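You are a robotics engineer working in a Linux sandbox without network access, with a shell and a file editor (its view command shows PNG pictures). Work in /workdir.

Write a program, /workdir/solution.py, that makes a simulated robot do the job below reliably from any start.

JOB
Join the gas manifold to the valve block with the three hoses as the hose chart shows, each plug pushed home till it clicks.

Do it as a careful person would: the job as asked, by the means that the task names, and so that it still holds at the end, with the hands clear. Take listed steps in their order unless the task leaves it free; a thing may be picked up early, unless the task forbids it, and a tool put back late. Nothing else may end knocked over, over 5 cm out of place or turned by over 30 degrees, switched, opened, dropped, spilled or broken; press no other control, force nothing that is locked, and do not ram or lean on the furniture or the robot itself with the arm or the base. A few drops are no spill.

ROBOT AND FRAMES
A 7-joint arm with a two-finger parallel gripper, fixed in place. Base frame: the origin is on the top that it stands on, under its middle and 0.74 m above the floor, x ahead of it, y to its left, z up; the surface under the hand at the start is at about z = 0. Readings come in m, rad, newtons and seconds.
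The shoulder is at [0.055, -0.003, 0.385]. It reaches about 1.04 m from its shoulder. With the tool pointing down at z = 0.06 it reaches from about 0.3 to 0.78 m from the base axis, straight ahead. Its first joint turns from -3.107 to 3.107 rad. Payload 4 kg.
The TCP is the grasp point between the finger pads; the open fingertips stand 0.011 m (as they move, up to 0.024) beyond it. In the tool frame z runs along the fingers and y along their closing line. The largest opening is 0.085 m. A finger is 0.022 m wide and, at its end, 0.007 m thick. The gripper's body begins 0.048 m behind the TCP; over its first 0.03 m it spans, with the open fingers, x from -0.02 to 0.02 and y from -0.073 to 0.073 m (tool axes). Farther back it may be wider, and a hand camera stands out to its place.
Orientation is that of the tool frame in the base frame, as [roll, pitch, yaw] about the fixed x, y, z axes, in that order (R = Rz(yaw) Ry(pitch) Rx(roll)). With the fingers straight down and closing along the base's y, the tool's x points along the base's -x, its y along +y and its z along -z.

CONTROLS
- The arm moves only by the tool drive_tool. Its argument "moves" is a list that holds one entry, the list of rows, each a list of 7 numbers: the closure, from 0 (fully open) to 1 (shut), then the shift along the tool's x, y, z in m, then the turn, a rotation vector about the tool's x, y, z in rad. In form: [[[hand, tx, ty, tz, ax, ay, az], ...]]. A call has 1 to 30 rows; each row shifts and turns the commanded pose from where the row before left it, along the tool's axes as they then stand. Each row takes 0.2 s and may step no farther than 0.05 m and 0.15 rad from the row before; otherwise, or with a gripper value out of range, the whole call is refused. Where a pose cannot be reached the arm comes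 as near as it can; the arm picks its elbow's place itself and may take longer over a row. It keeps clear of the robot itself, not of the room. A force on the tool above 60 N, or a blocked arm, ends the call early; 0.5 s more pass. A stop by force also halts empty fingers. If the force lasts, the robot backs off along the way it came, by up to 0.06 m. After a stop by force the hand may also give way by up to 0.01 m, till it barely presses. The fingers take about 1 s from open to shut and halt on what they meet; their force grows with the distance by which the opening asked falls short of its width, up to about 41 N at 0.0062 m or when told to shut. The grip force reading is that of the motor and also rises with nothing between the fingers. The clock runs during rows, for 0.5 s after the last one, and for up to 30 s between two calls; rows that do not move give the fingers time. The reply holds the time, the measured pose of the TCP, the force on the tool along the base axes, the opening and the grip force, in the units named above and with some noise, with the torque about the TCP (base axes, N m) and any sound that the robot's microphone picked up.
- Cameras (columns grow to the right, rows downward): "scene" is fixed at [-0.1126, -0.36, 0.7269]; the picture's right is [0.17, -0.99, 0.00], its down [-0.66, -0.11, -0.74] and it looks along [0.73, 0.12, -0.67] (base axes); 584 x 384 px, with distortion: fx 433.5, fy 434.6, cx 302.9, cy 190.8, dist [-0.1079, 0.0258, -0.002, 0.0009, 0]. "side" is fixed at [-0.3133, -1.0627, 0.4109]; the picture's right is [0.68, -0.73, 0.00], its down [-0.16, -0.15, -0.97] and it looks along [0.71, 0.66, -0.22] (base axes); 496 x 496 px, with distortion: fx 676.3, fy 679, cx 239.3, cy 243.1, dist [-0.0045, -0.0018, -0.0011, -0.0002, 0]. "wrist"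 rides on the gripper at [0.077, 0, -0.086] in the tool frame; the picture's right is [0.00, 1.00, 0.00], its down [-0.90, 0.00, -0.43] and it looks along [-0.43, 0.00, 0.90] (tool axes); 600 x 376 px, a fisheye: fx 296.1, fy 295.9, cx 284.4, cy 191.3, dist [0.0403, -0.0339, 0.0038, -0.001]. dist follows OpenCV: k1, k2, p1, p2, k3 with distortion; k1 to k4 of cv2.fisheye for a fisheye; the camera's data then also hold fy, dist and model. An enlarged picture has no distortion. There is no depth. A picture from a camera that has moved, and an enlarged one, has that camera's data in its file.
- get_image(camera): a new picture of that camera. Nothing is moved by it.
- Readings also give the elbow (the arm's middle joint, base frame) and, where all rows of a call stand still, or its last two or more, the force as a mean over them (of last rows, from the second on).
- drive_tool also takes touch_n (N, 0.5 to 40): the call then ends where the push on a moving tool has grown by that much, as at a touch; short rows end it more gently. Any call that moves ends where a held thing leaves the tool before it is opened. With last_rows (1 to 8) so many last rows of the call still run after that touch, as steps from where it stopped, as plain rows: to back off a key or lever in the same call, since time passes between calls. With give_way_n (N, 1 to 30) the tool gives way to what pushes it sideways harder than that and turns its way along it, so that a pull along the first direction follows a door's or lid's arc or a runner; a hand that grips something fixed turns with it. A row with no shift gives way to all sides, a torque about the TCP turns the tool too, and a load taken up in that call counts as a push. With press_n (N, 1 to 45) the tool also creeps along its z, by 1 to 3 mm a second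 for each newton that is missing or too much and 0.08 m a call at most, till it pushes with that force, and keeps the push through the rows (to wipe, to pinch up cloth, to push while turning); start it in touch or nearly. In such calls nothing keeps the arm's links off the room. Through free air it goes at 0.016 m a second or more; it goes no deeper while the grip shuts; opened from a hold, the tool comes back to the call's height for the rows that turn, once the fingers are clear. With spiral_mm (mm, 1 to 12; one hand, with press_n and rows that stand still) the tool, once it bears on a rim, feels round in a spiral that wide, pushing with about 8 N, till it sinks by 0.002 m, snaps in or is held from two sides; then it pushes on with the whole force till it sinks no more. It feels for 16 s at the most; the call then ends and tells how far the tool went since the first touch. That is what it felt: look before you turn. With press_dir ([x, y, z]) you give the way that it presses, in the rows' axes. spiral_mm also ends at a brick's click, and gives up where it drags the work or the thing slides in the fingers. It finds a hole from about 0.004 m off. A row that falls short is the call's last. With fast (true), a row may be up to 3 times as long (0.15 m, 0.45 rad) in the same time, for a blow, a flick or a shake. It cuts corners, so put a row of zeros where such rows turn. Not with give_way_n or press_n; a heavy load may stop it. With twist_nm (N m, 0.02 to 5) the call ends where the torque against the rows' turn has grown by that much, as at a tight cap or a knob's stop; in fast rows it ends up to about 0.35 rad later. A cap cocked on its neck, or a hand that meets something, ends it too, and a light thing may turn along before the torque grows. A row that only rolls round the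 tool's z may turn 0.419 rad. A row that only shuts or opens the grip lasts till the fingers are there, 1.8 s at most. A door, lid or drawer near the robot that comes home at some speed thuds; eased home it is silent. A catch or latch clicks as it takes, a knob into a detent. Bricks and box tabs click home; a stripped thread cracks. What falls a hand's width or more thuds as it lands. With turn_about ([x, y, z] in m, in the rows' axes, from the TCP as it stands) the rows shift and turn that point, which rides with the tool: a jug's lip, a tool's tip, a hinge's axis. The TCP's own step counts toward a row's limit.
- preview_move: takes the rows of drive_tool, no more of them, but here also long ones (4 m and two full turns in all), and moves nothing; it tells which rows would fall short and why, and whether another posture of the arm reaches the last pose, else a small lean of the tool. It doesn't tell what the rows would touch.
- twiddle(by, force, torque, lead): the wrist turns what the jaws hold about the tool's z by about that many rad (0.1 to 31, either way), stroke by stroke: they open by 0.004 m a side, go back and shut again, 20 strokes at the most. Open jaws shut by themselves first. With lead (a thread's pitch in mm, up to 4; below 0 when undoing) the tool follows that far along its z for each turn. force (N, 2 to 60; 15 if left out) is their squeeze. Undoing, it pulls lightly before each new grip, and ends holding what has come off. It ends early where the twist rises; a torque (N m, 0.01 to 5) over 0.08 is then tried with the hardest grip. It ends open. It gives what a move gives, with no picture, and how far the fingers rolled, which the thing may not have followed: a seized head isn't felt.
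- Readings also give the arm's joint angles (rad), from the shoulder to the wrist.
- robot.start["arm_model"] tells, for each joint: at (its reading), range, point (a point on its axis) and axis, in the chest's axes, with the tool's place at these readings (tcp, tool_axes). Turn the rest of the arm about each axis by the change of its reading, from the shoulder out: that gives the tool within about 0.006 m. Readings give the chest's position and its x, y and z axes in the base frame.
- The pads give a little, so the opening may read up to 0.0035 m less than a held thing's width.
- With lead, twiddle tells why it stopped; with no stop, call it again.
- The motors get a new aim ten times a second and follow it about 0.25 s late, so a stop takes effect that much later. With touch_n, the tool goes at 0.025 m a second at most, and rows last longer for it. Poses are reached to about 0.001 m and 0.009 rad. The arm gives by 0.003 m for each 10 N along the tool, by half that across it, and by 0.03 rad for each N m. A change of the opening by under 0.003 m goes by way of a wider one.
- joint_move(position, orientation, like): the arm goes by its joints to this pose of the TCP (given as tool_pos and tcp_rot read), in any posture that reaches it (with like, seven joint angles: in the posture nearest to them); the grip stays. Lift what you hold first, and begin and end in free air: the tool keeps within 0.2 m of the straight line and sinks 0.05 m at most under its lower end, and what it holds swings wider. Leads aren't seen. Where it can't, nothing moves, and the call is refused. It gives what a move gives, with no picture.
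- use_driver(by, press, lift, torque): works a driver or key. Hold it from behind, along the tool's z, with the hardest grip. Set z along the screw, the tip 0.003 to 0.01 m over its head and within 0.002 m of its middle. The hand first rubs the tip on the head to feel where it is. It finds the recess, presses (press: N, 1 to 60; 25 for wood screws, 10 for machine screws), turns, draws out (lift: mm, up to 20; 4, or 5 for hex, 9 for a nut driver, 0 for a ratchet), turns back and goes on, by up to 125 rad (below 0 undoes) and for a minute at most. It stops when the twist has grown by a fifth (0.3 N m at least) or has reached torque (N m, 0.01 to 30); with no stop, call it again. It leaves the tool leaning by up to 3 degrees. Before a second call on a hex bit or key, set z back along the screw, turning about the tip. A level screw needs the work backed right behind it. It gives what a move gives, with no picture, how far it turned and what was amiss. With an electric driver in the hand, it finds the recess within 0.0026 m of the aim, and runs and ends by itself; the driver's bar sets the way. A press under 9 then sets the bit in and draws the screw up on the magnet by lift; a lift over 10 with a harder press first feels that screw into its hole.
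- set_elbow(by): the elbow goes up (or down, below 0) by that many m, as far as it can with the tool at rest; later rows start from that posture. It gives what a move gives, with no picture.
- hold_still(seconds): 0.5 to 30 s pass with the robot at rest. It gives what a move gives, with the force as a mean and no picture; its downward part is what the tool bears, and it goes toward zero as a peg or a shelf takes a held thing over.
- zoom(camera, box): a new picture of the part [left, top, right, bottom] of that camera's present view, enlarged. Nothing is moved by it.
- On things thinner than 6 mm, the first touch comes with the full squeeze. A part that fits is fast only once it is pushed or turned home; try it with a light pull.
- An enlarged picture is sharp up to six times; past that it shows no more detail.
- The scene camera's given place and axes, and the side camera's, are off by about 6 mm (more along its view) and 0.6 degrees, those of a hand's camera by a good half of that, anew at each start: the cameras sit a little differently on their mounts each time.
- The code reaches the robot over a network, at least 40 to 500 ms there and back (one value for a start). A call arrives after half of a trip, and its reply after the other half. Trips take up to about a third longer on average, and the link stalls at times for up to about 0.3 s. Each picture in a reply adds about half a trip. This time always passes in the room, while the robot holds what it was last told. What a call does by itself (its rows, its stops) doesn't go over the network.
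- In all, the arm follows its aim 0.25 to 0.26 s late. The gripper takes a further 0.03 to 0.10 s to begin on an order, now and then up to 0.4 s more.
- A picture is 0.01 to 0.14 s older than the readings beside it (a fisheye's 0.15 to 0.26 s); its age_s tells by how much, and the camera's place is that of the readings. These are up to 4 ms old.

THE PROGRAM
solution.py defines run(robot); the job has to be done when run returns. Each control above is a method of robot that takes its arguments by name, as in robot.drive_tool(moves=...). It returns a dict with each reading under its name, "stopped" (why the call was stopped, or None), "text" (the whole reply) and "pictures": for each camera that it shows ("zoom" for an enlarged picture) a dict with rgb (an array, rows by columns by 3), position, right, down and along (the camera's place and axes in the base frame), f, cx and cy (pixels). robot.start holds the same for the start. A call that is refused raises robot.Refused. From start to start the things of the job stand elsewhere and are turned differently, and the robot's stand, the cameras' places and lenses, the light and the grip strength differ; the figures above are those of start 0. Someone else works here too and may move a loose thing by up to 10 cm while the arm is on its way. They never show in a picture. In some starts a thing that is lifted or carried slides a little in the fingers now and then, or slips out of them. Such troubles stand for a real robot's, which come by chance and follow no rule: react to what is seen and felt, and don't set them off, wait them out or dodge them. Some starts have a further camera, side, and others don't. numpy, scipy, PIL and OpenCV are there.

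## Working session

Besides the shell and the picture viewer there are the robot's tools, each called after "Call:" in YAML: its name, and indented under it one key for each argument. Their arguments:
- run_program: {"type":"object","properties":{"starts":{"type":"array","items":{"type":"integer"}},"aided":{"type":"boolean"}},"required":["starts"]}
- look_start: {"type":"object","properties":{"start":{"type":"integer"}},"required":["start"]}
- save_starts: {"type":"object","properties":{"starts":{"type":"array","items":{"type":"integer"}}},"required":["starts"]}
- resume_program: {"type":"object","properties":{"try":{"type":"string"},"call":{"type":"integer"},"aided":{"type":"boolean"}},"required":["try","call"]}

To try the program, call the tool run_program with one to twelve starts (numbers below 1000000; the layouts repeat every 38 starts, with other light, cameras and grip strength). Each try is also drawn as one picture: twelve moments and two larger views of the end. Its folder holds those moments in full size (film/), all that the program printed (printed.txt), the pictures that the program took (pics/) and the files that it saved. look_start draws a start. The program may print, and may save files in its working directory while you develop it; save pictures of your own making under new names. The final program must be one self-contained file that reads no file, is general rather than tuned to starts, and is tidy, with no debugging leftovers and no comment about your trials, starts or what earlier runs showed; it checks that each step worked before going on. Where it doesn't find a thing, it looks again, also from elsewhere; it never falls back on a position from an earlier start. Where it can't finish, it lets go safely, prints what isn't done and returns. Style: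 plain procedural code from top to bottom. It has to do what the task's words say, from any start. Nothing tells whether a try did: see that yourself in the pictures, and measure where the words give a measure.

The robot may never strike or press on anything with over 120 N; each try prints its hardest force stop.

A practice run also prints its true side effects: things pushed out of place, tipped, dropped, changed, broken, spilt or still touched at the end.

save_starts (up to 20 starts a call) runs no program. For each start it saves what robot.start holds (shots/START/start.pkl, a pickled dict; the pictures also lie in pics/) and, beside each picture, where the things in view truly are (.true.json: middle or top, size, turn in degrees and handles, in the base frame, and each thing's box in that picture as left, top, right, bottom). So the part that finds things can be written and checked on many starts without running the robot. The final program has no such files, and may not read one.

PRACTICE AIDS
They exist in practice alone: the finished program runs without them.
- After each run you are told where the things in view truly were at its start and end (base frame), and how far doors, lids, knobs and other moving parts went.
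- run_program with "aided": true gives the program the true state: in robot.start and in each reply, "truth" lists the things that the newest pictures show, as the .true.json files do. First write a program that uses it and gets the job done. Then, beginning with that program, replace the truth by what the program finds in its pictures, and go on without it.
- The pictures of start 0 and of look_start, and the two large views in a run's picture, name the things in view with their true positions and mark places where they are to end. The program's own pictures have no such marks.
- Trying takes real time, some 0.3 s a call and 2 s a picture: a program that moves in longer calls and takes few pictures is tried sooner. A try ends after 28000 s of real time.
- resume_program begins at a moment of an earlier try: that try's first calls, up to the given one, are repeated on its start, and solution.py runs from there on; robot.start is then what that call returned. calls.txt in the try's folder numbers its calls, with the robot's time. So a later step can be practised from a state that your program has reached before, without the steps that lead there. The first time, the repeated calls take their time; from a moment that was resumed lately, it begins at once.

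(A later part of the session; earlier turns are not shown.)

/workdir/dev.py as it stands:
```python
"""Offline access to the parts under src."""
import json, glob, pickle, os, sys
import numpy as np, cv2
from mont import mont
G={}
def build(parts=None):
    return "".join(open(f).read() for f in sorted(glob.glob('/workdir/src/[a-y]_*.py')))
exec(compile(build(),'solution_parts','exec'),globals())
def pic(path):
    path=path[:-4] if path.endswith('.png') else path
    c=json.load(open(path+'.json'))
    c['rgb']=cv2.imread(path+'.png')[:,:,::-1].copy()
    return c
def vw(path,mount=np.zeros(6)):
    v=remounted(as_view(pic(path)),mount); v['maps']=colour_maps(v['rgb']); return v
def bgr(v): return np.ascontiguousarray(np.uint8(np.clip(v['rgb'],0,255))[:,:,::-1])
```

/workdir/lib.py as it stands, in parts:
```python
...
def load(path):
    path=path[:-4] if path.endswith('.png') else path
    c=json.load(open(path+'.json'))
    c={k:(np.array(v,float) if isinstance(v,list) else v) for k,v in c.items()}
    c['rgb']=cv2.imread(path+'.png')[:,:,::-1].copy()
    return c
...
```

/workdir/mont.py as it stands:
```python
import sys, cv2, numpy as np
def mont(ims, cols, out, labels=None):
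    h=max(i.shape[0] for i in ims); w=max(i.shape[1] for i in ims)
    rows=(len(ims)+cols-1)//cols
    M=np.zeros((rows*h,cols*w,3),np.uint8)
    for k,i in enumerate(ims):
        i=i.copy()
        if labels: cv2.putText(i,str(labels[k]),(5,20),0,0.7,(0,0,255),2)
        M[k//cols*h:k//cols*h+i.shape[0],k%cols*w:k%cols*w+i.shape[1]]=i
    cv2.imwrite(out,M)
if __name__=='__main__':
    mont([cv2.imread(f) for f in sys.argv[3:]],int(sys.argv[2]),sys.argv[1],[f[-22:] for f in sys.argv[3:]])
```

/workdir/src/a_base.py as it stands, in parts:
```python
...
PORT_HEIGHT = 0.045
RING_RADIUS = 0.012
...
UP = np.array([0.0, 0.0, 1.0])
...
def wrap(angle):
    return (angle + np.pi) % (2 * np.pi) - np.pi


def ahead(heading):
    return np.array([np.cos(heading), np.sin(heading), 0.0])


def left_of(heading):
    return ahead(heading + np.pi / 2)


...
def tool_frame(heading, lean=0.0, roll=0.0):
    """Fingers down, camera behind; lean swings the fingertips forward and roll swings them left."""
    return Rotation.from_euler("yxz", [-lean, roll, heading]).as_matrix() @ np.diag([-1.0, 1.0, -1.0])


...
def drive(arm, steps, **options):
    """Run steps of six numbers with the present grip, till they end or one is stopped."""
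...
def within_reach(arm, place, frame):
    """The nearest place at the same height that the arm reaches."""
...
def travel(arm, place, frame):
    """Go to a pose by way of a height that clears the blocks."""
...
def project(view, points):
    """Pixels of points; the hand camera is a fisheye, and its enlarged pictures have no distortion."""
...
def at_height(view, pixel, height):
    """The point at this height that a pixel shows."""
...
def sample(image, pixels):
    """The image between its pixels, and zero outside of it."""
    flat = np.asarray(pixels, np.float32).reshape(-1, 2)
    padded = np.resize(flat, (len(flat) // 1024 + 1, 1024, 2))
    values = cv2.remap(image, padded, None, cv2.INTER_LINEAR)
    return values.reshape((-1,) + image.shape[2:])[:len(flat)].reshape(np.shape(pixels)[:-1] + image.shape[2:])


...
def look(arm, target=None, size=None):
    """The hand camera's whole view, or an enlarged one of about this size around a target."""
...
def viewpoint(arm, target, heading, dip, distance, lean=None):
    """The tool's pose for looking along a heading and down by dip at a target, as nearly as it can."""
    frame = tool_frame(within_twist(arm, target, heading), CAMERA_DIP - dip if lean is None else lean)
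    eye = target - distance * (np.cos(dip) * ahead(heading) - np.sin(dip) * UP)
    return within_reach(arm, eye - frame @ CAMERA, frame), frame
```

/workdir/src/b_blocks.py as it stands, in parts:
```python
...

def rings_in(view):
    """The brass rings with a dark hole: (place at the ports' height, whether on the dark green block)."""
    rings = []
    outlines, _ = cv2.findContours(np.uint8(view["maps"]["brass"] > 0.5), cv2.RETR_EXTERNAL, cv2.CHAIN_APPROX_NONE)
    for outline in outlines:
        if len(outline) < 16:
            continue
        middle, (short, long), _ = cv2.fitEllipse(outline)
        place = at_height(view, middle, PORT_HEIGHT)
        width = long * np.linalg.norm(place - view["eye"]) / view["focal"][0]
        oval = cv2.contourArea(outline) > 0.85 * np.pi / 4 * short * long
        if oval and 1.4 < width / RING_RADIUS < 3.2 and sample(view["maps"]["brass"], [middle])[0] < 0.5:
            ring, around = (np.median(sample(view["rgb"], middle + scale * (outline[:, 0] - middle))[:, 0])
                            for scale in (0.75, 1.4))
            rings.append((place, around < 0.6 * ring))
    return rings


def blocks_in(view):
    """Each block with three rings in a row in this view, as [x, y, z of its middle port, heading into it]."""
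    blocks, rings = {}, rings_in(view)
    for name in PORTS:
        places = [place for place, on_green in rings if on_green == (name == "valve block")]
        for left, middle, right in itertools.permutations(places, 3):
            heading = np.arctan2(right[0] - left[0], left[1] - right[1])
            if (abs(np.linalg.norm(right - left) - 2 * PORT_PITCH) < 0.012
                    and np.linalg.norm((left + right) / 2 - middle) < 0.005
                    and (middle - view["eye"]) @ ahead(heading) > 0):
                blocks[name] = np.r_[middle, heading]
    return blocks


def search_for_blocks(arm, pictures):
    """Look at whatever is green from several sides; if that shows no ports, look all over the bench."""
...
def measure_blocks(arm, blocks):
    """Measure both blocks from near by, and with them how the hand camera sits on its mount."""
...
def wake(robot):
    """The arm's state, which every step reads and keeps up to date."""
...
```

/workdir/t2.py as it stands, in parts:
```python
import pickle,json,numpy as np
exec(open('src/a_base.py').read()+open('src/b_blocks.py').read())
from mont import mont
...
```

View /workdir/v/a.png

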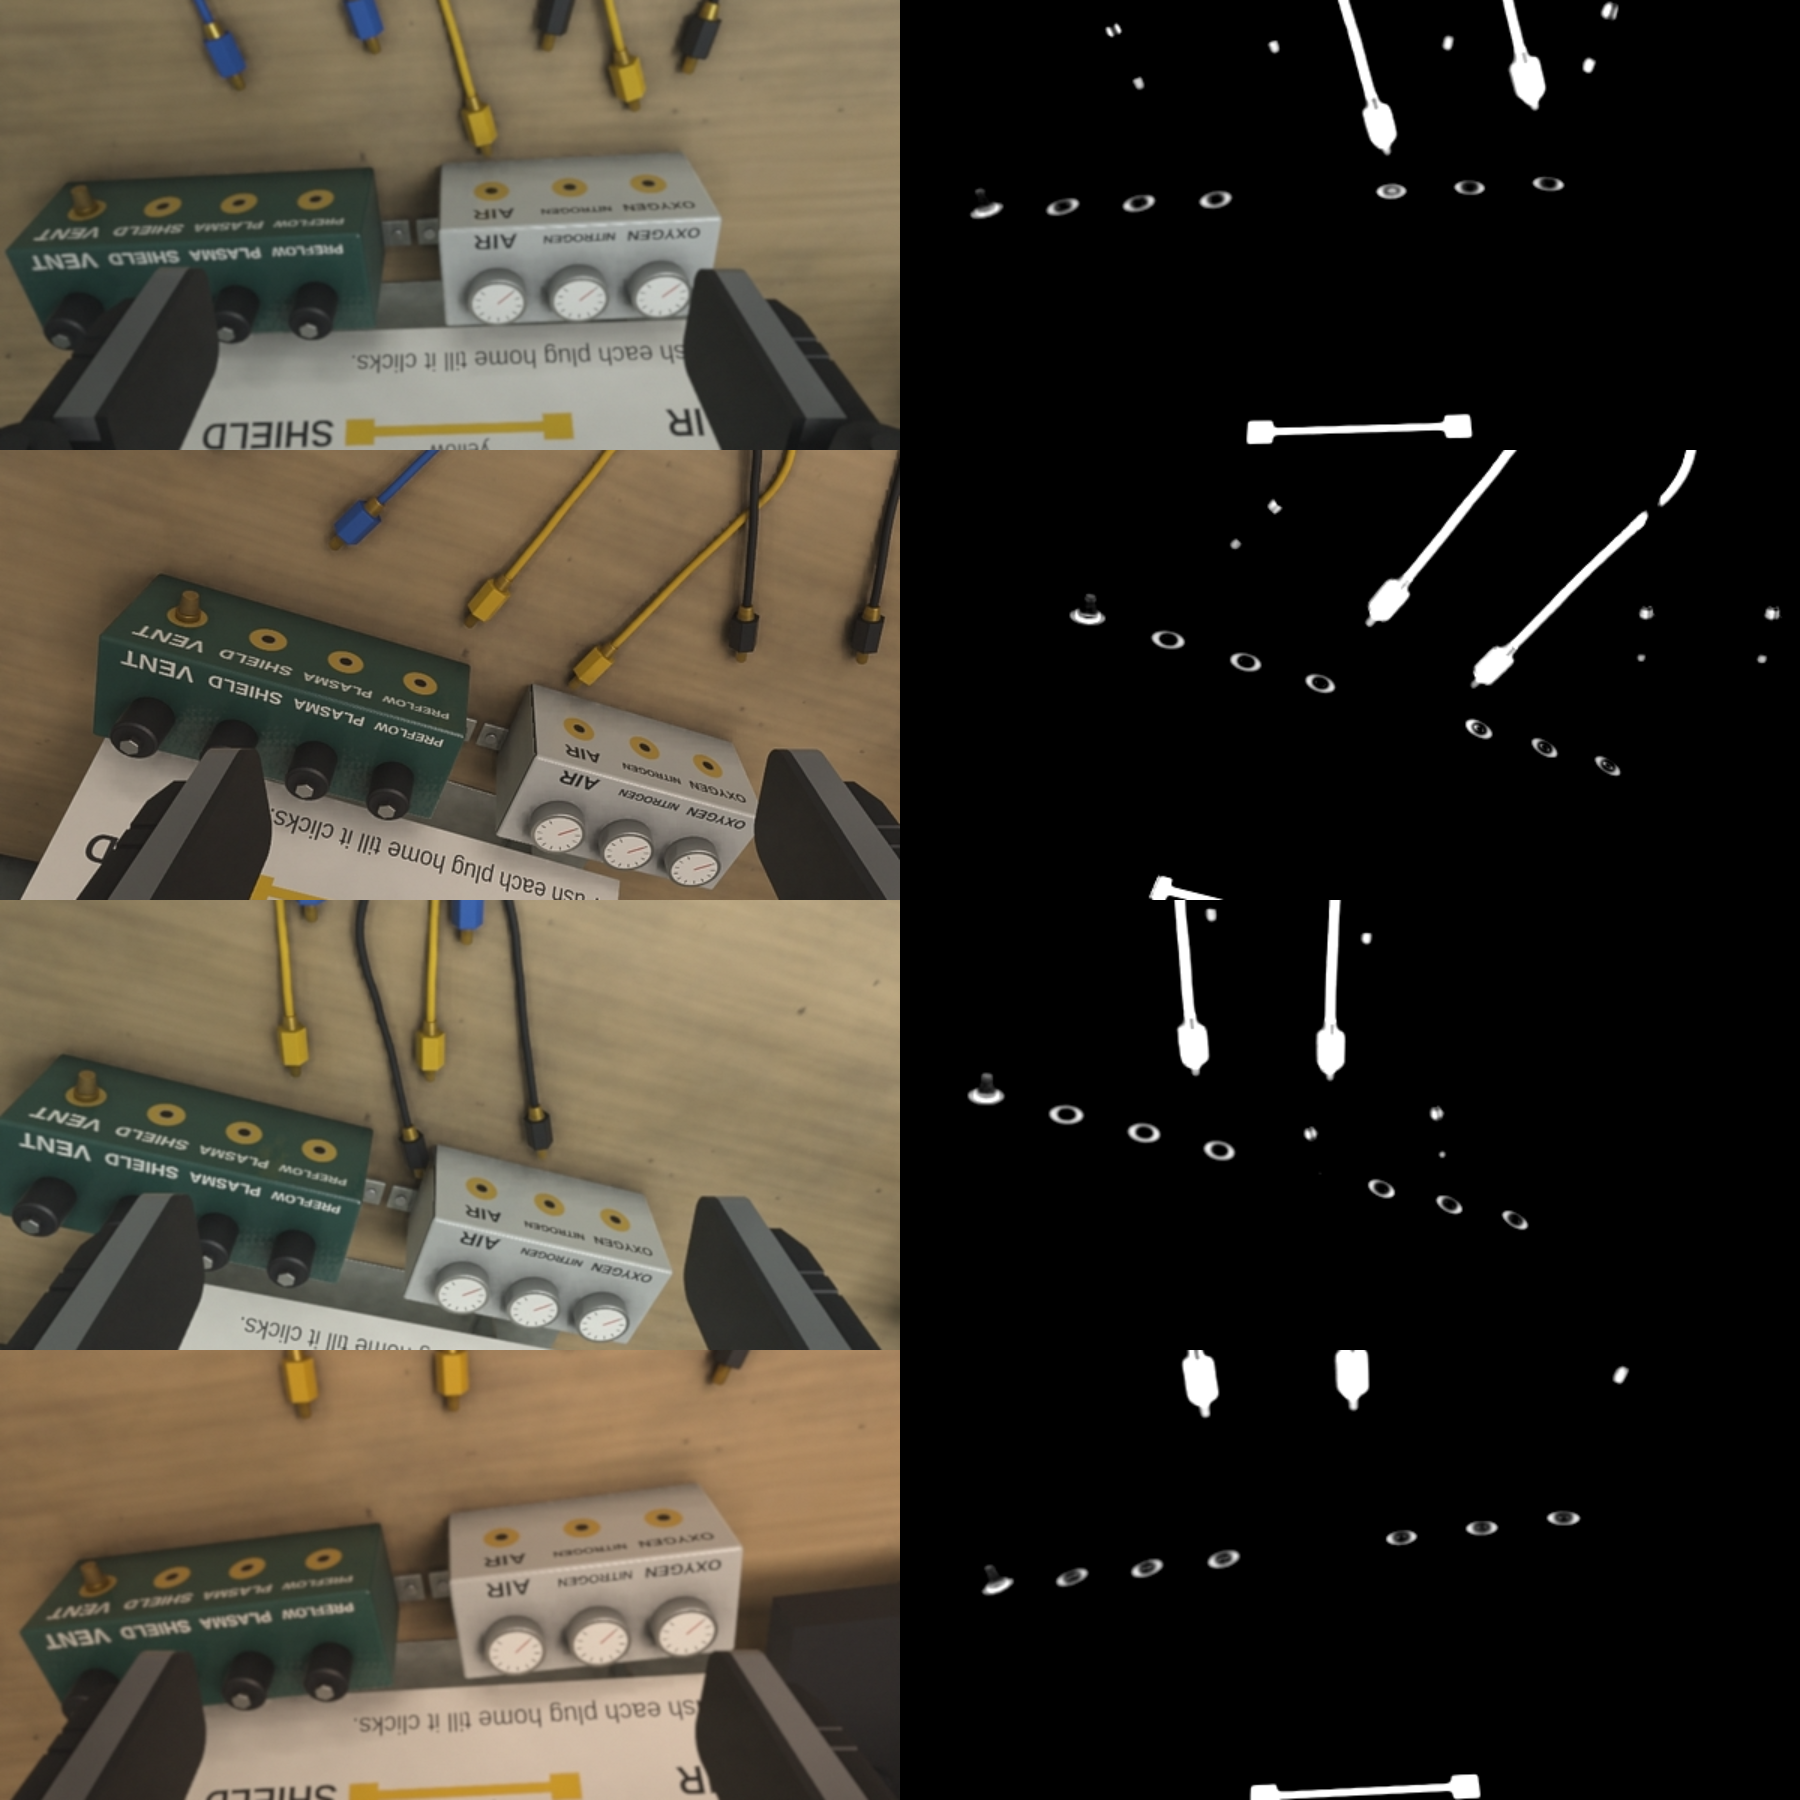

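```bash
cd /workdir && cat > t3.py <<'EOF'
from dev import *
for s in (24,):
    view=v=vw(f'runs/008_start{s}/pics/005_zoom')
    outlines, _ = cv2.findContours(np.uint8(view["maps"]["brass"] > 0.5), cv2.RETR_EXTERNAL, cv2.CHAIN_APPROX_NONE)
    for outline in outlines:
        if len(outline) < 16: continue
        middle, (short, long), _ = cv2.fitEllipse(outline)
        place = at_height(view, middle, PORT_HEIGHT)
        width = long * np.linalg.norm(place - view["eye"]) / view["focal"][0]
        print(np.round(middle), round(short,1),round(long,1), place.round(3), round(width,4), cv2.contourArea(outline)/( np.pi / 4 * short * long), sample(view["maps"]["brass"], [middle]))
    print(rings_in(v))
EOF
python3 t3.py
```

```text
[214. 443.] 26.9 130.8 [0.612 0.48  0.045] 0.213 0.3300768115784675 [0.00531539]
[405. 310.] 5.3 7.1 [0.446 0.167 0.045] 0.0086 0.44132041329509225 [0.52617735]
[370. 306.] 5.0 7.8 [0.487 0.172 0.045] 0.0094 0.5044705635390284 [0.5606247]
[361. 301.] 4.8 7.8 [0.501 0.168 0.045] 0.0092 0.4945878829164848 [0.55052507]
[321. 292.] 8.3 16.5 [0.549 0.169 0.045] 0.019 0.318518539126586 [0.]
[212. 267.] 10.2 18.2 [0.674 0.168 0.045] 0.0204 0.4563553824479774 [0.]
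[273. 255.] 5.7 7.6 [0.614 0.135 0.045] 0.0082 0.8322972006270237 [0.73165405]
[162. 255.] 10.0 18.9 [0.729 0.168 0.045] 0.0213 0.46692775100805733 [0.]
[357. 242.] 6.2 7.6 [0.532 0.093 0.045] 0.0081 0.9160838829508915 [0.8806461]
[110. 243.] 10.1 19.9 [0.784 0.168 0.045] 0.0229 0.47251830796026467 [0.]
[ 57. 231.] 8.6 21.8 [0.839 0.168 0.045] 0.0257 0.7795377372952632 [0.5804918]
[311. 125.] 5.6 6.9 [ 0.618 -0.017  0.045] 0.0065 0.9396382044966655 [1.]
[207. 109.] 5.5 7.8 [ 0.712 -0.004  0.045] 0.0074 0.928712036126546 [0.91598964]
[310.  86.] 4.4 7.8 [ 0.629 -0.05   0.045] 0.0071 0.9323198808011517 [1.]
[288. 156.] 17.5 144.2 [0.629 0.019 0.045] 0.1389 0.5985075156064713 [1.]
[200.  68.] 3.4 8.4 [ 0.724 -0.038  0.045] 0.0078 0.896048584531216 [1.]
[292.  29.] 10.2 65.4 [ 0.657 -0.091  0.045] 0.0586 0.7340137191782 [1.]
[189. 110.] 20.4 205.4 [0.727 0.001 0.045] 0.196 0.5133024261731126 [0.9481053]
[]
```

```bash
cd /workdir && python3 - <<'EOF'
s=open('src/b_blocks.py').read()
a=s.index('def rings_in'); b=s.index('def blocks_in')
s=s[:a]+'''def rings_in(view):
    """The brass rings with a dark hole: (place at the ports' height, whether on the dark green block)."""
    rings, colours = [], cv2.GaussianBlur(view["rgb"], (0, 0), 0.7)
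    span = int(4 * RING_RADIUS * view["focal"][0] / (view["eye"][2] - PORT_HEIGHT))
    warmth = cv2.morphologyEx(np.log((colours[..., 0] + 8) / (colours[..., 2] + 8)), cv2.MORPH_TOPHAT, np.ones((span, span)))
    for level in (0.3, 0.5, 0.7):
        for outline in cv2.findContours(np.uint8(warmth > level), cv2.RETR_LIST, cv2.CHAIN_APPROX_NONE)[0]:
            if len(outline) < 16:
                continue
            middle, (short, long), _ = cv2.fitEllipse(outline)
            place = at_height(view, middle, PORT_HEIGHT)
            width = long * np.linalg.norm(place - view["eye"]) / view["focal"][0]
            oval = cv2.contourArea(outline) > 0.9 * np.pi / 4 * short * long
            if oval and 1.6 < width / RING_RADIUS < 3.4:
                hole, ring, around = (np.median(sample(colours, middle + scale * (outline[:, 0] - middle))[:, 0])
                                      for scale in (0.1, 0.7, 1.4))
                if hole < 0.8 * ring and all(np.linalg.norm(place - other) > RING_RADIUS for other, _ in rings):
                    rings.append((place, around < 0.7 * ring))
    return rings


'''+s[b:]
open('src/b_blocks.py','w').write(s)
EOF
cat > t3.py <<'EOF'
from dev import *
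for s in (4,13,24,33):
  for f in sorted(glob.glob(f'runs/008_start{s}/pics/*zoom.png'))[:9]:
    v=vw(f)
    R=rings_in(v)
    print(s,f[-12:],''.join('G' if g else 'm' for p,g in R),{k[0]:b.round(3).tolist() for k,b in blocks_in(v).items()})
EOF
python3 t3.py
```

```text
4 005_zoom.png GGGmmm {'m': [0.492, -0.089, 0.045, 1.569], 'v': [0.723, -0.09, 0.045, 1.569]}
4 010_zoom.png mmmGGG {'m': [0.495, -0.088, 0.045, 1.571], 'v': [0.726, -0.088, 0.045, 1.571]}
4 015_zoom.png GGGmmm {'m': [0.488, -0.088, 0.045, 1.567], 'v': [0.719, -0.089, 0.045, 1.566]}
4 020_zoom.png GGGmmm {'m': [0.49, -0.089, 0.045, 1.57], 'v': [0.722, -0.09, 0.045, 1.568]}
4 025_zoom.png mmmGG {'m': [0.494, -0.088, 0.045, 1.571]}
4 030_zoom.png GGGmmm {'m': [0.487, -0.088, 0.045, 1.566], 'v': [0.718, -0.089, 0.045, 1.568]}
4 040_zoom.png GGGmmm {'m': [0.492, -0.089, 0.045, 1.569], 'v': [0.723, -0.089, 0.045, 1.569]}
4 045_zoom.png mmmGGG {'m': [0.495, -0.088, 0.045, 1.571], 'v': [0.726, -0.088, 0.045, 1.571]}
4 050_zoom.png GGGmmm {'m': [0.488, -0.088, 0.045, 1.566], 'v': [0.719, -0.089, 0.045, 1.566]}
13 005_zoom.png mmmGGG {'m': [0.226, 0.468, 0.045, 2.354], 'v': [0.394, 0.635, 0.045, 2.354]}
13 010_zoom.png mmmGGG {'m': [0.226, 0.469, 0.045, 2.352], 'v': [0.394, 0.635, 0.045, 2.354]}
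13 015_zoom.png GGGmmm {'m': [0.226, 0.467, 0.045, 2.353], 'v': [0.393, 0.634, 0.045, 2.354]}
13 020_zoom.png mmmGGG {'m': [0.227, 0.468, 0.045, 2.354], 'v': [0.395, 0.635, 0.045, 2.354]}
13 025_zoom.png mmmGGG {'m': [0.227, 0.469, 0.045, 2.354], 'v': [0.394, 0.636, 0.045, 2.353]}
13 030_zoom.png GGGmmm {'m': [0.226, 0.467, 0.045, 2.353], 'v': [0.394, 0.634, 0.045, 2.353]}
13 041_zoom.png mmmGGG {'m': [0.226, 0.468, 0.045, 2.354], 'v': [0.394, 0.635, 0.045, 2.352]}
13 046_zoom.png mmmGGG {'m': [0.226, 0.469, 0.045, 2.352], 'v': [0.394, 0.636, 0.045, 2.352]}
13 051_zoom.png GGGmmm {'m': [0.226, 0.467, 0.045, 2.355], 'v': [0.393, 0.634, 0.045, 2.353]}
24 005_zoom.png mmmGGG {'m': [0.494, 0.169, 0.045, 1.565], 'v': [0.729, 0.168, 0.045, 1.566]}
24 010_zoom.png mmmGGG {'m': [0.494, 0.17, 0.045, 1.566], 'v': [0.729, 0.168, 0.045, 1.566]}
24 015_zoom.png GGGmmm {'m': [0.495, 0.169, 0.045, 1.563], 'v': [0.73, 0.167, 0.045, 1.562]}
24 019_zoom.png mmmGGG {'m': [0.494, 0.169, 0.045, 1.568], 'v': [0.729, 0.168, 0.045, 1.567]}
24 024_zoom.png mmmGGG {'m': [0.494, 0.17, 0.045, 1.566], 'v': [0.729, 0.168, 0.045, 1.566]}
24 029_zoom.png GGGmmm {'m': [0.493, 0.169, 0.045, 1.567], 'v': [0.728, 0.167, 0.045, 1.566]}
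24 039_zoom.png mmmGGG {'m': [0.494, 0.168, 0.045, 1.566], 'v': [0.729, 0.167, 0.045, 1.567]}
24 044_zoom.png mmmGGG {'m': [0.494, 0.17, 0.045, 1.565], 'v': [0.729, 0.168, 0.045, 1.566]}
24 049_zoom.png GGGmmm {'m': [0.493, 0.168, 0.045, 1.566], 'v': [0.728, 0.167, 0.045, 1.566]}
33 005_zoom.png GGGmmm {'m': [0.182, 0.34, 0.045, -3.141], 'v': [0.183, 0.576, 0.045, 3.141]}
33 010_zoom.png mmmGGG {'m': [0.181, 0.341, 0.045, 3.14], 'v': [0.181, 0.577, 0.045, 3.14]}
33 015_zoom.png GGGmmm {'m': [0.182, 0.339, 0.045, 3.139], 'v': [0.183, 0.575, 0.045, 3.138]}
33 019_zoom.png GGGmmm {'m': [0.182, 0.34, 0.045, 3.14], 'v': [0.183, 0.576, 0.045, 3.139]}
33 024_zoom.png mmmGG {'m': [0.181, 0.341, 0.045, 3.141]}
33 029_zoom.png GGGmmm {'m': [0.182, 0.339, 0.045, 3.138], 'v': [0.183, 0.575, 0.045, 3.139]}
33 039_zoom.png GGGmmm {'m': [0.182, 0.34, 0.045, 3.141], 'v': [0.183, 0.576, 0.045, 3.139]}
33 044_zoom.png mmmGGG {'m': [0.181, 0.341, 0.045, 3.14], 'v': [0.182, 0.577, 0.045, 3.14]}
33 049_zoom.png GGGmmm {'m': [0.182, 0.339, 0.045, 3.139], 'v': [0.183, 0.576, 0.045, 3.138]}
```

```bash
cd /workdir && cat > h1.py <<'EOF'
import pickle
def run(robot):
    arm=wake(robot)
    blocks=search_for_blocks(arm,robot.start['pictures'])
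    coarse=dict(blocks)
    blocks=measure_blocks(arm,blocks)
    h=blocks['manifold'][3]; mid=(blocks['manifold'][:3]+blocks['valve block'][:3])/2; mid[2]=0
    views=[]
    for u in (0.14,-0.14):
        target=mid-0.15*ahead(h)+u*left_of(h)
        travel(arm,*viewpoint(arm,target,h,1.37,0.39,lean=-0.1)); drive(arm,[np.zeros(6)])
        views.append(look(arm,target,0.44))
    travel(arm,mid-0.13*ahead(h)+0.30*UP,tool_frame(h))
    T=[t for t in robot.get_image(camera='wrist')['truth'] if 'plug' in t['name']]
    print(arm['now']['time_s'],len(T),list(arm['now'].keys()))
    for t in T[::2]:
        hh=np.radians(t['yaw']+90); hh=h+wrap(2*(hh-h))/2
        c=np.array(t['centre'])
        fr=tool_frame(hh,0.2)
        travel(arm,within_reach(arm,c-0.01*ahead(hh)+0.13*UP,fr),fr); drive(arm,[np.zeros(6)])
        views.append(look(arm,c,0.14))
    for v in views: v.pop('maps'); v['rgb']=np.uint8(v['rgb'])
    pickle.dump((blocks,arm['mount'],T,views),open('data.pkl','wb'))
EOF
cat src/a_base.py src/b_blocks.py h1.py > solution.py
```

```text
(no output)
```

Call:
run_program:
  starts: [4,13,24,33,7,18,26,31]
  aided: true

```text
start 4: the program ran to its end; ended at 48 s after 33 calls; force stops 0; side effects: none; picture: runs/009_start4/film.png
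truly, at the start (base frame, m): blue hose middle [0.702, -0.32, 0.004]; blue plug middle [0.625, -0.198, 0.009], turned 12.0 degrees; blue plug middle [0.722, -0.177, 0.009], turned 12.0 degrees; black hose middle [0.418, -0.314, 0.004]; black plug middle [0.4, -0.171, 0.009], turned -13.0 degrees; black plug middle [0.498, -0.193, 0.009], turned -14.0 degrees; yellow hose middle [0.533, -0.26, 0.007]; yellow plug middle [0.446, -0.144, 0.01], turned 20.0 degrees; yellow plug middle [0.551, -0.114, 0.009], turned 12.0 degrees
truly, at the end (base frame, m): blue hose middle [0.702, -0.32, 0.004]; blue plug middle [0.625, -0.198, 0.009], turned 12.0 degrees; blue plug middle [0.722, -0.177, 0.009], turned 12.0 degrees; black hose middle [0.418, -0.314, 0.004]; black plug middle [0.4, -0.171, 0.009], turned -13.0 degrees; black plug middle [0.498, -0.193, 0.009], turned -14.0 degrees; yellow hose middle [0.533, -0.26, 0.007]; yellow plug middle [0.446, -0.144, 0.01], turned 20.0 degrees; yellow plug middle [0.551, -0.114, 0.009], turned 12.0 degrees; hose chart middle [0.575, 0.128, 0.161], turned -1.0 degrees
cal [ 0.7  4.4 -3.1] [-0.36 -0.01  0.04] [0.4896, -0.0797, 0.0449, 1.5672, 0.7244, -0.0796, 0.0452, 1.5677] 0.38
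35.2 6 ['stopped', 'text', 'time_s', 'tool_pos', 'tcp_rot', 'force', 'wrist_torque', 'finger_gap', 'grip_force', 'joint angles', 'elbow', "joints allow a turn about the tool's z of", 'chest position', 'chest axes', 'truth', 'pictures']

start 13: the program ran to its end; ended at 59 s after 33 calls; force stops 0; side effects: none; picture: runs/009_start13/film.png
truly, at the start (base frame, m): blue hose middle [0.557, 0.471, 0.004]; blue plug middle [0.469, 0.585, 0.009], turned 17.0 degrees; blue plug middle [0.564, 0.615, 0.009], turned 17.0 degrees; black hose middle [0.375, 0.277, 0.007]; black plug middle [0.228, 0.282, 0.009], turned 70.0 degrees; black plug middle [0.269, 0.366, 0.009], turned 72.0 degrees; yellow hose middle [0.394, 0.385, 0.004]; yellow plug middle [0.29, 0.481, 0.009], turned 27.0 degrees; yellow plug middle [0.376, 0.53, 0.009], turned 28.0 degrees
truly, at the end (base frame, m): blue hose middle [0.557, 0.471, 0.004]; blue plug middle [0.469, 0.585, 0.009], turned 17.0 degrees; blue plug middle [0.564, 0.615, 0.009], turned 17.0 degrees; black hose middle [0.375, 0.277, 0.007]; black plug middle [0.228, 0.282, 0.009], turned 70.0 degrees; black plug middle [0.269, 0.366, 0.009], turned 72.0 degrees; yellow hose middle [0.394, 0.385, 0.004]; yellow plug middle [0.29, 0.481, 0.009], turned 27.0 degrees; yellow plug middle [0.376, 0.53, 0.009], turned 28.0 degrees; hose chart middle [0.201, 0.745, 0.161], turned 42.0 degrees
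cal [-2.2  0.8  3.3] [ 0.01  0.32 -0.08] [0.2253, 0.4676, 0.0451, 2.3544, 0.3917, 0.6334, 0.045, 2.3542] 0.33
43.4 6 ['stopped', 'text', 'time_s', 'tool_pos', 'tcp_rot', 'force', 'wrist_torque', 'finger_gap', 'grip_force', 'joint angles', 'elbow', "joints allow a turn about the tool's z of", 'chest position', 'chest axes', 'truth', 'pictures']

start 24: the program ran to its end; ended at 40 s after 33 calls; force stops 0; side effects: none; picture: runs/009_start24/film.png
truly, at the start (base frame, m): blue hose middle [0.7, -0.147, 0.005]; blue plug middle [0.616, -0.023, 0.01], turned 19.0 degrees; blue plug middle [0.718, -0.009, 0.01], turned 17.0 degrees; black hose middle [0.614, 0.033, 0.006]; black plug middle [0.509, 0.131, 0.009], turned 27.0 degrees; black plug middle [0.597, 0.177, 0.009], turned 26.0 degrees; yellow hose middle [0.693, -0.033, 0.004]; yellow plug middle [0.61, 0.086, 0.009], turned 16.0 degrees; yellow plug middle [0.707, 0.11, 0.009], turned 15.0 degrees
truly, at the end (base frame, m): blue hose middle [0.7, -0.147, 0.005]; blue plug middle [0.616, -0.023, 0.01], turned 19.0 degrees; blue plug middle [0.718, -0.009, 0.01], turned 17.0 degrees; black hose middle [0.614, 0.033, 0.006]; black plug middle [0.509, 0.131, 0.009], turned 27.0 degrees; black plug middle [0.597, 0.177, 0.009], turned 26.0 degrees; yellow hose middle [0.693, -0.033, 0.004]; yellow plug middle [0.61, 0.086, 0.009], turned 16.0 degrees; yellow plug middle [0.707, 0.11, 0.009], turned 15.0 degrees; hose chart middle [0.614, 0.408, 0.161], turned 1.0 degrees
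cal [-0.   1.2  0.3] [ 0.12  0.17 -0.12] [0.4912, 0.169, 0.045, 1.5682, 0.7263, 0.1688, 0.0451, 1.5678] 0.28
30.1 6 ['stopped', 'text', 'time_s', 'tool_pos', 'tcp_rot', 'force', 'wrist_torque', 'finger_gap', 'grip_force', 'joint angles', 'elbow', "joints allow a turn about the tool's z of", 'chest position', 'chest axes', 'truth', 'pictures']

start 33: the program ran to its end; ended at 44 s after 33 calls; force stops 0; side effects: none; picture: runs/009_start33/film.png
truly, at the start (base frame, m): blue hose middle [0.506, 0.587, 0.003]; blue plug middle [0.407, 0.483, 0.009], turned 117.0 degrees; blue plug middle [0.363, 0.572, 0.009], turned 116.0 degrees; black hose middle [0.423, 0.224, 0.004]; black plug middle [0.279, 0.232, 0.009], turned 67.0 degrees; black plug middle [0.319, 0.324, 0.009], turned 67.0 degrees; yellow hose middle [0.426, 0.452, 0.004]; yellow plug middle [0.287, 0.414, 0.009], turned 85.0 degrees; yellow plug middle [0.296, 0.514, 0.009], turned 85.0 degrees
truly, at the end (base frame, m): blue hose middle [0.506, 0.587, 0.003]; blue plug middle [0.407, 0.483, 0.009], turned 117.0 degrees; blue plug middle [0.363, 0.572, 0.009], turned 116.0 degrees; black hose middle [0.423, 0.224, 0.004]; black plug middle [0.279, 0.232, 0.009], turned 67.0 degrees; black plug middle [0.319, 0.324, 0.009], turned 67.0 degrees; yellow hose middle [0.426, 0.452, 0.004]; yellow plug middle [0.287, 0.414, 0.009], turned 85.0 degrees; yellow plug middle [0.296, 0.514, 0.009], turned 85.0 degrees; hose chart middle [-0.034, 0.444, 0.161], turned 86.0 degrees
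cal [-1.   0.2  3.2] [-0.12  0.35 -0.  ] [0.1798, 0.3387, 0.0449, -3.1419, 0.1801, 0.5734, 0.0452, 3.1415] 0.31
33.8 6 ['stopped', 'text', 'time_s', 'tool_pos', 'tcp_rot', 'force', 'wrist_torque', 'finger_gap', 'grip_force', 'joint angles', 'elbow', "joints allow a turn about the tool's z of", 'chest position', 'chest axes', 'truth', 'pictures']

start 7: the program ran to its end; ended at 50 s after 42 calls; force stops 0; side effects: none; picture: runs/009_start7/film.png
truly, at the start (base frame, m): blue hose middle [0.667, 0.346, 0.004]; blue plug middle [0.578, 0.46, 0.009], turned 18.0 degrees; blue plug middle [0.673, 0.49, 0.009], turned 18.0 degrees; black hose middle [0.453, 0.097, 0.004]; black plug middle [0.323, 0.16, 0.009], turned 44.0 degrees; black plug middle [0.395, 0.229, 0.009], turned 44.0 degrees; yellow hose middle [0.634, 0.26, 0.006]; yellow plug middle [0.493, 0.303, 0.009], turned 55.0 degrees; yellow plug middle [0.559, 0.382, 0.009], turned 51.0 degrees
truly, at the end (base frame, m): blue hose middle [0.667, 0.346, 0.004]; blue plug middle [0.578, 0.46, 0.009], turned 18.0 degrees; blue plug middle [0.673, 0.49, 0.009], turned 18.0 degrees; black hose middle [0.453, 0.097, 0.004]; black plug middle [0.323, 0.16, 0.009], turned 44.0 degrees; black plug middle [0.395, 0.229, 0.009], turned 44.0 degrees; yellow hose middle [0.634, 0.26, 0.006]; yellow plug middle [0.493, 0.303, 0.009], turned 55.0 degrees; yellow plug middle [0.559, 0.382, 0.009], turned 51.0 degrees; hose chart middle [0.332, 0.613, 0.161], turned 48.0 degrees
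cal [-0.   2.8 10.7] [ 0.13 -0.16 -0.14] [0.368, 0.3256, 0.0452, 2.3566, 0.5344, 0.4921, 0.0449, 2.3522] 0.63
38.4 6 ['stopped', 'text', 'time_s', 'tool_pos', 'tcp_rot', 'force', 'wrist_torque', 'finger_gap', 'grip_force', 'joint angles', 'elbow', "joints allow a turn about the tool's z of", 'chest position', 'chest axes', 'truth', 'pictures']

start 18: the program ran to its end; ended at 56 s after 36 calls; force stops 0; side effects: none; picture: runs/009_start18/film.png
truly, at the start (base frame, m): blue hose middle [0.745, -0.065, 0.007]; blue plug middle [0.684, 0.067, 0.01], turned 7.0 degrees; blue plug middle [0.763, 0.071, 0.01], turned 17.0 degrees; black hose middle [0.221, 0.126, 0.004]; black plug middle [0.238, 0.269, 0.009], turned -27.0 degrees; black plug middle [0.327, 0.223, 0.009], turned -27.0 degrees; yellow hose middle [0.709, 0.022, 0.004]; yellow plug middle [0.588, 0.107, 0.009], turned 34.0 degrees; yellow plug middle [0.675, 0.158, 0.009], turned 38.0 degrees; hose chart middle [0.55, 0.437, 0.161], turned -4.0 degrees
truly, at the end (base frame, m): blue hose middle [0.745, -0.065, 0.007]; blue plug middle [0.684, 0.067, 0.01], turned 7.0 degrees; blue plug middle [0.763, 0.071, 0.01], turned 17.0 degrees; black hose middle [0.221, 0.126, 0.004]; black plug middle [0.238, 0.269, 0.009], turned -27.0 degrees; black plug middle [0.327, 0.223, 0.009], turned -27.0 degrees; yellow hose middle [0.709, 0.022, 0.004]; yellow plug middle [0.588, 0.107, 0.009], turned 34.0 degrees; yellow plug middle [0.675, 0.158, 0.009], turned 38.0 degrees; hose chart middle [0.55, 0.437, 0.161], turned -4.0 degrees
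cal [-0.6 -4.7 -1.1] [ 0.42  0.22 -0.04] [0.4402, 0.2193, 0.045, 1.5689, 0.6752, 0.2191, 0.0452, 1.5682] 0.51
41.5 6 ['stopped', 'text', 'time_s', 'tool_pos', 'tcp_rot', 'force', 'wrist_torque', 'finger_gap', 'grip_force', 'joint angles', 'elbow', "joints allow a turn about the tool's z of", 'chest position', 'chest axes', 'truth', 'pictures']

start 26: the program ran to its end; ended at 46 s after 33 calls; force stops 0; side effects: none; picture: runs/009_start26/film.png
truly, at the start (base frame, m): blue hose middle [0.726, -0.282, 0.004]; blue plug middle [0.684, -0.144, 0.009], turned -3.0 degrees; blue plug middle [0.784, -0.149, 0.009], turned -3.0 degrees; black hose middle [0.42, -0.234, 0.007]; black plug middle [0.303, -0.163, 0.009], turned 36.0 degrees; black plug middle [0.368, -0.096, 0.009], turned 39.0 degrees; yellow hose middle [0.466, -0.209, 0.004]; yellow plug middle [0.468, -0.064, 0.009], turned -22.0 degrees; yellow plug middle [0.56, -0.101, 0.009], turned -18.0 degrees; hose chart middle [0.56, 0.207, 0.161], turned 1.0 degrees
truly, at the end (base frame, m): blue hose middle [0.726, -0.282, 0.004]; blue plug middle [0.684, -0.144, 0.009], turned -3.0 degrees; blue plug middle [0.784, -0.149, 0.009], turned -3.0 degrees; black hose middle [0.42, -0.234, 0.007]; black plug middle [0.303, -0.163, 0.009], turned 36.0 degrees; black plug middle [0.368, -0.096, 0.009], turned 39.0 degrees; yellow hose middle [0.466, -0.209, 0.004]; yellow plug middle [0.468, -0.064, 0.009], turned -22.0 degrees; yellow plug middle [0.56, -0.101, 0.009], turned -18.0 degrees; hose chart middle [0.56, 0.207, 0.161], turned 1.0 degrees
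cal [-1.3 -1.3  2.8] [-0.07  0.03  0.42] [0.3909, -0.0313, 0.045, 1.5669, 0.6258, -0.0314, 0.0451, 1.5662] 0.4
32.8 6 ['stopped', 'text', 'time_s', 'tool_pos', 'tcp_rot', 'force', 'wrist_torque', 'finger_gap', 'grip_force', 'joint angles', 'elbow', "joints allow a turn about the tool's z of", 'chest position', 'chest axes', 'truth', 'pictures']

start 31: the program ran to its end; ended at 54 s after 33 calls; force stops 0; side effects: none; picture: runs/009_start31/film.png
truly, at the start (base frame, m): blue hose middle [0.523, 0.58, 0.004]; blue plug middle [0.4, 0.656, 0.009], turned 38.0 degrees; blue plug middle [0.479, 0.718, 0.009], turned 38.0 degrees; black hose middle [0.299, 0.261, 0.006]; black plug middle [0.167, 0.317, 0.009], turned 47.0 degrees; black plug middle [0.236, 0.393, 0.009], turned 45.0 degrees; yellow hose middle [0.304, 0.37, 0.004]; yellow plug middle [0.18, 0.434, 0.009], turned 39.0 degrees; yellow plug middle [0.249, 0.508, 0.009], turned 42.0 degrees
truly, at the end (base frame, m): blue hose middle [0.523, 0.58, 0.004]; blue plug middle [0.4, 0.656, 0.009], turned 38.0 degrees; blue plug middle [0.479, 0.718, 0.009], turned 38.0 degrees; black hose middle [0.299, 0.261, 0.006]; black plug middle [0.167, 0.317, 0.009], turned 47.0 degrees; black plug middle [0.236, 0.393, 0.009], turned 45.0 degrees; yellow hose middle [0.304, 0.37, 0.004]; yellow plug middle [0.18, 0.434, 0.009], turned 39.0 degrees; yellow plug middle [0.249, 0.508, 0.009], turned 42.0 degrees; hose chart middle [0.033, 0.667, 0.161], turned 46.0 degrees
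cal [ 3.  -1.1  1.1] [ 0.26  0.42 -0.03] [0.1548, 0.4671, 0.045, 2.359, 0.3211, 0.6333, 0.0452, 2.3583] 0.38
40.1 6 ['stopped', 'text', 'time_s', 'tool_pos', 'tcp_rot', 'force', 'wrist_torque', 'finger_gap', 'grip_force', 'joint angles', 'elbow', "joints allow a turn about the tool's z of", 'chest position', 'chest axes', 'truth', 'pictures']
```

```bash
cd /workdir && grep -h -i "heard" runs/007_start0/printed.txt | head -3 | cut -c1-900; cat > t4.py <<'EOF'
from dev import *
ims=[]
for s in (4,24,18,26):
    blocks,mount,T,views=pickle.load(open(f'runs/009_start{s}/data.pkl','rb'))
    for v in views:
        im=bgr(v)
        for t in T:
            p=project(v,np.array(t['centre']))
            if np.abs(p).max()<2000: cv2.drawMarker(im,tuple(np.int32(p).tolist()),(0,0,255),0,8)
        ims.append(cv2.resize(im,(400,400),interpolation=cv2.INTER_AREA))
print(T[0])
mont(ims,5,'v/a.png')
EOF
python3 t4.py
```

```text
press 23.1 [0.6796, -0.0998, 0.0637] [-3.135, 0.14, -1.576] [0.8, -2.0, 0.4] 0.0202 ['mean force: [0.03, -7.35, -0.88]', 'the tool went since the first touch: [-0.0001, 0.0073, 0.0016]', 'heard: snap', 'stopped in row 5: it sank and bears again, or is held from two sides; the commanded pose is now the measured one']
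pull 25.3 [0.6788, -0.1197, 0.065] [-3.133, 0.138, -1.578] [-0.6, -0.3, -0.1] 0.0202 ['heard: pop']
press 50.0 [0.4451, -0.1002, 0.0637] [3.135, 0.148, -1.576] [0.3, -1.7, 0.1] 0.0208 ['mean force: [-1.51, -7.97, 0.08]', 'the tool went since the first touch: [-0.0001, 0.007, 0.0012]', 'heard: snap', 'stopped in row 5: it sank and bears again, or is held from two sides; the commanded pose is now the measured one']
{'name': 'blue plug', 'centre': [0.684, -0.144, 0.009], 'size': [0.018, 0.021, 0.05], 'yaw': -3.0, 'tilt': 90, 'foot_top_z': [-0.004, 0.023]}
```

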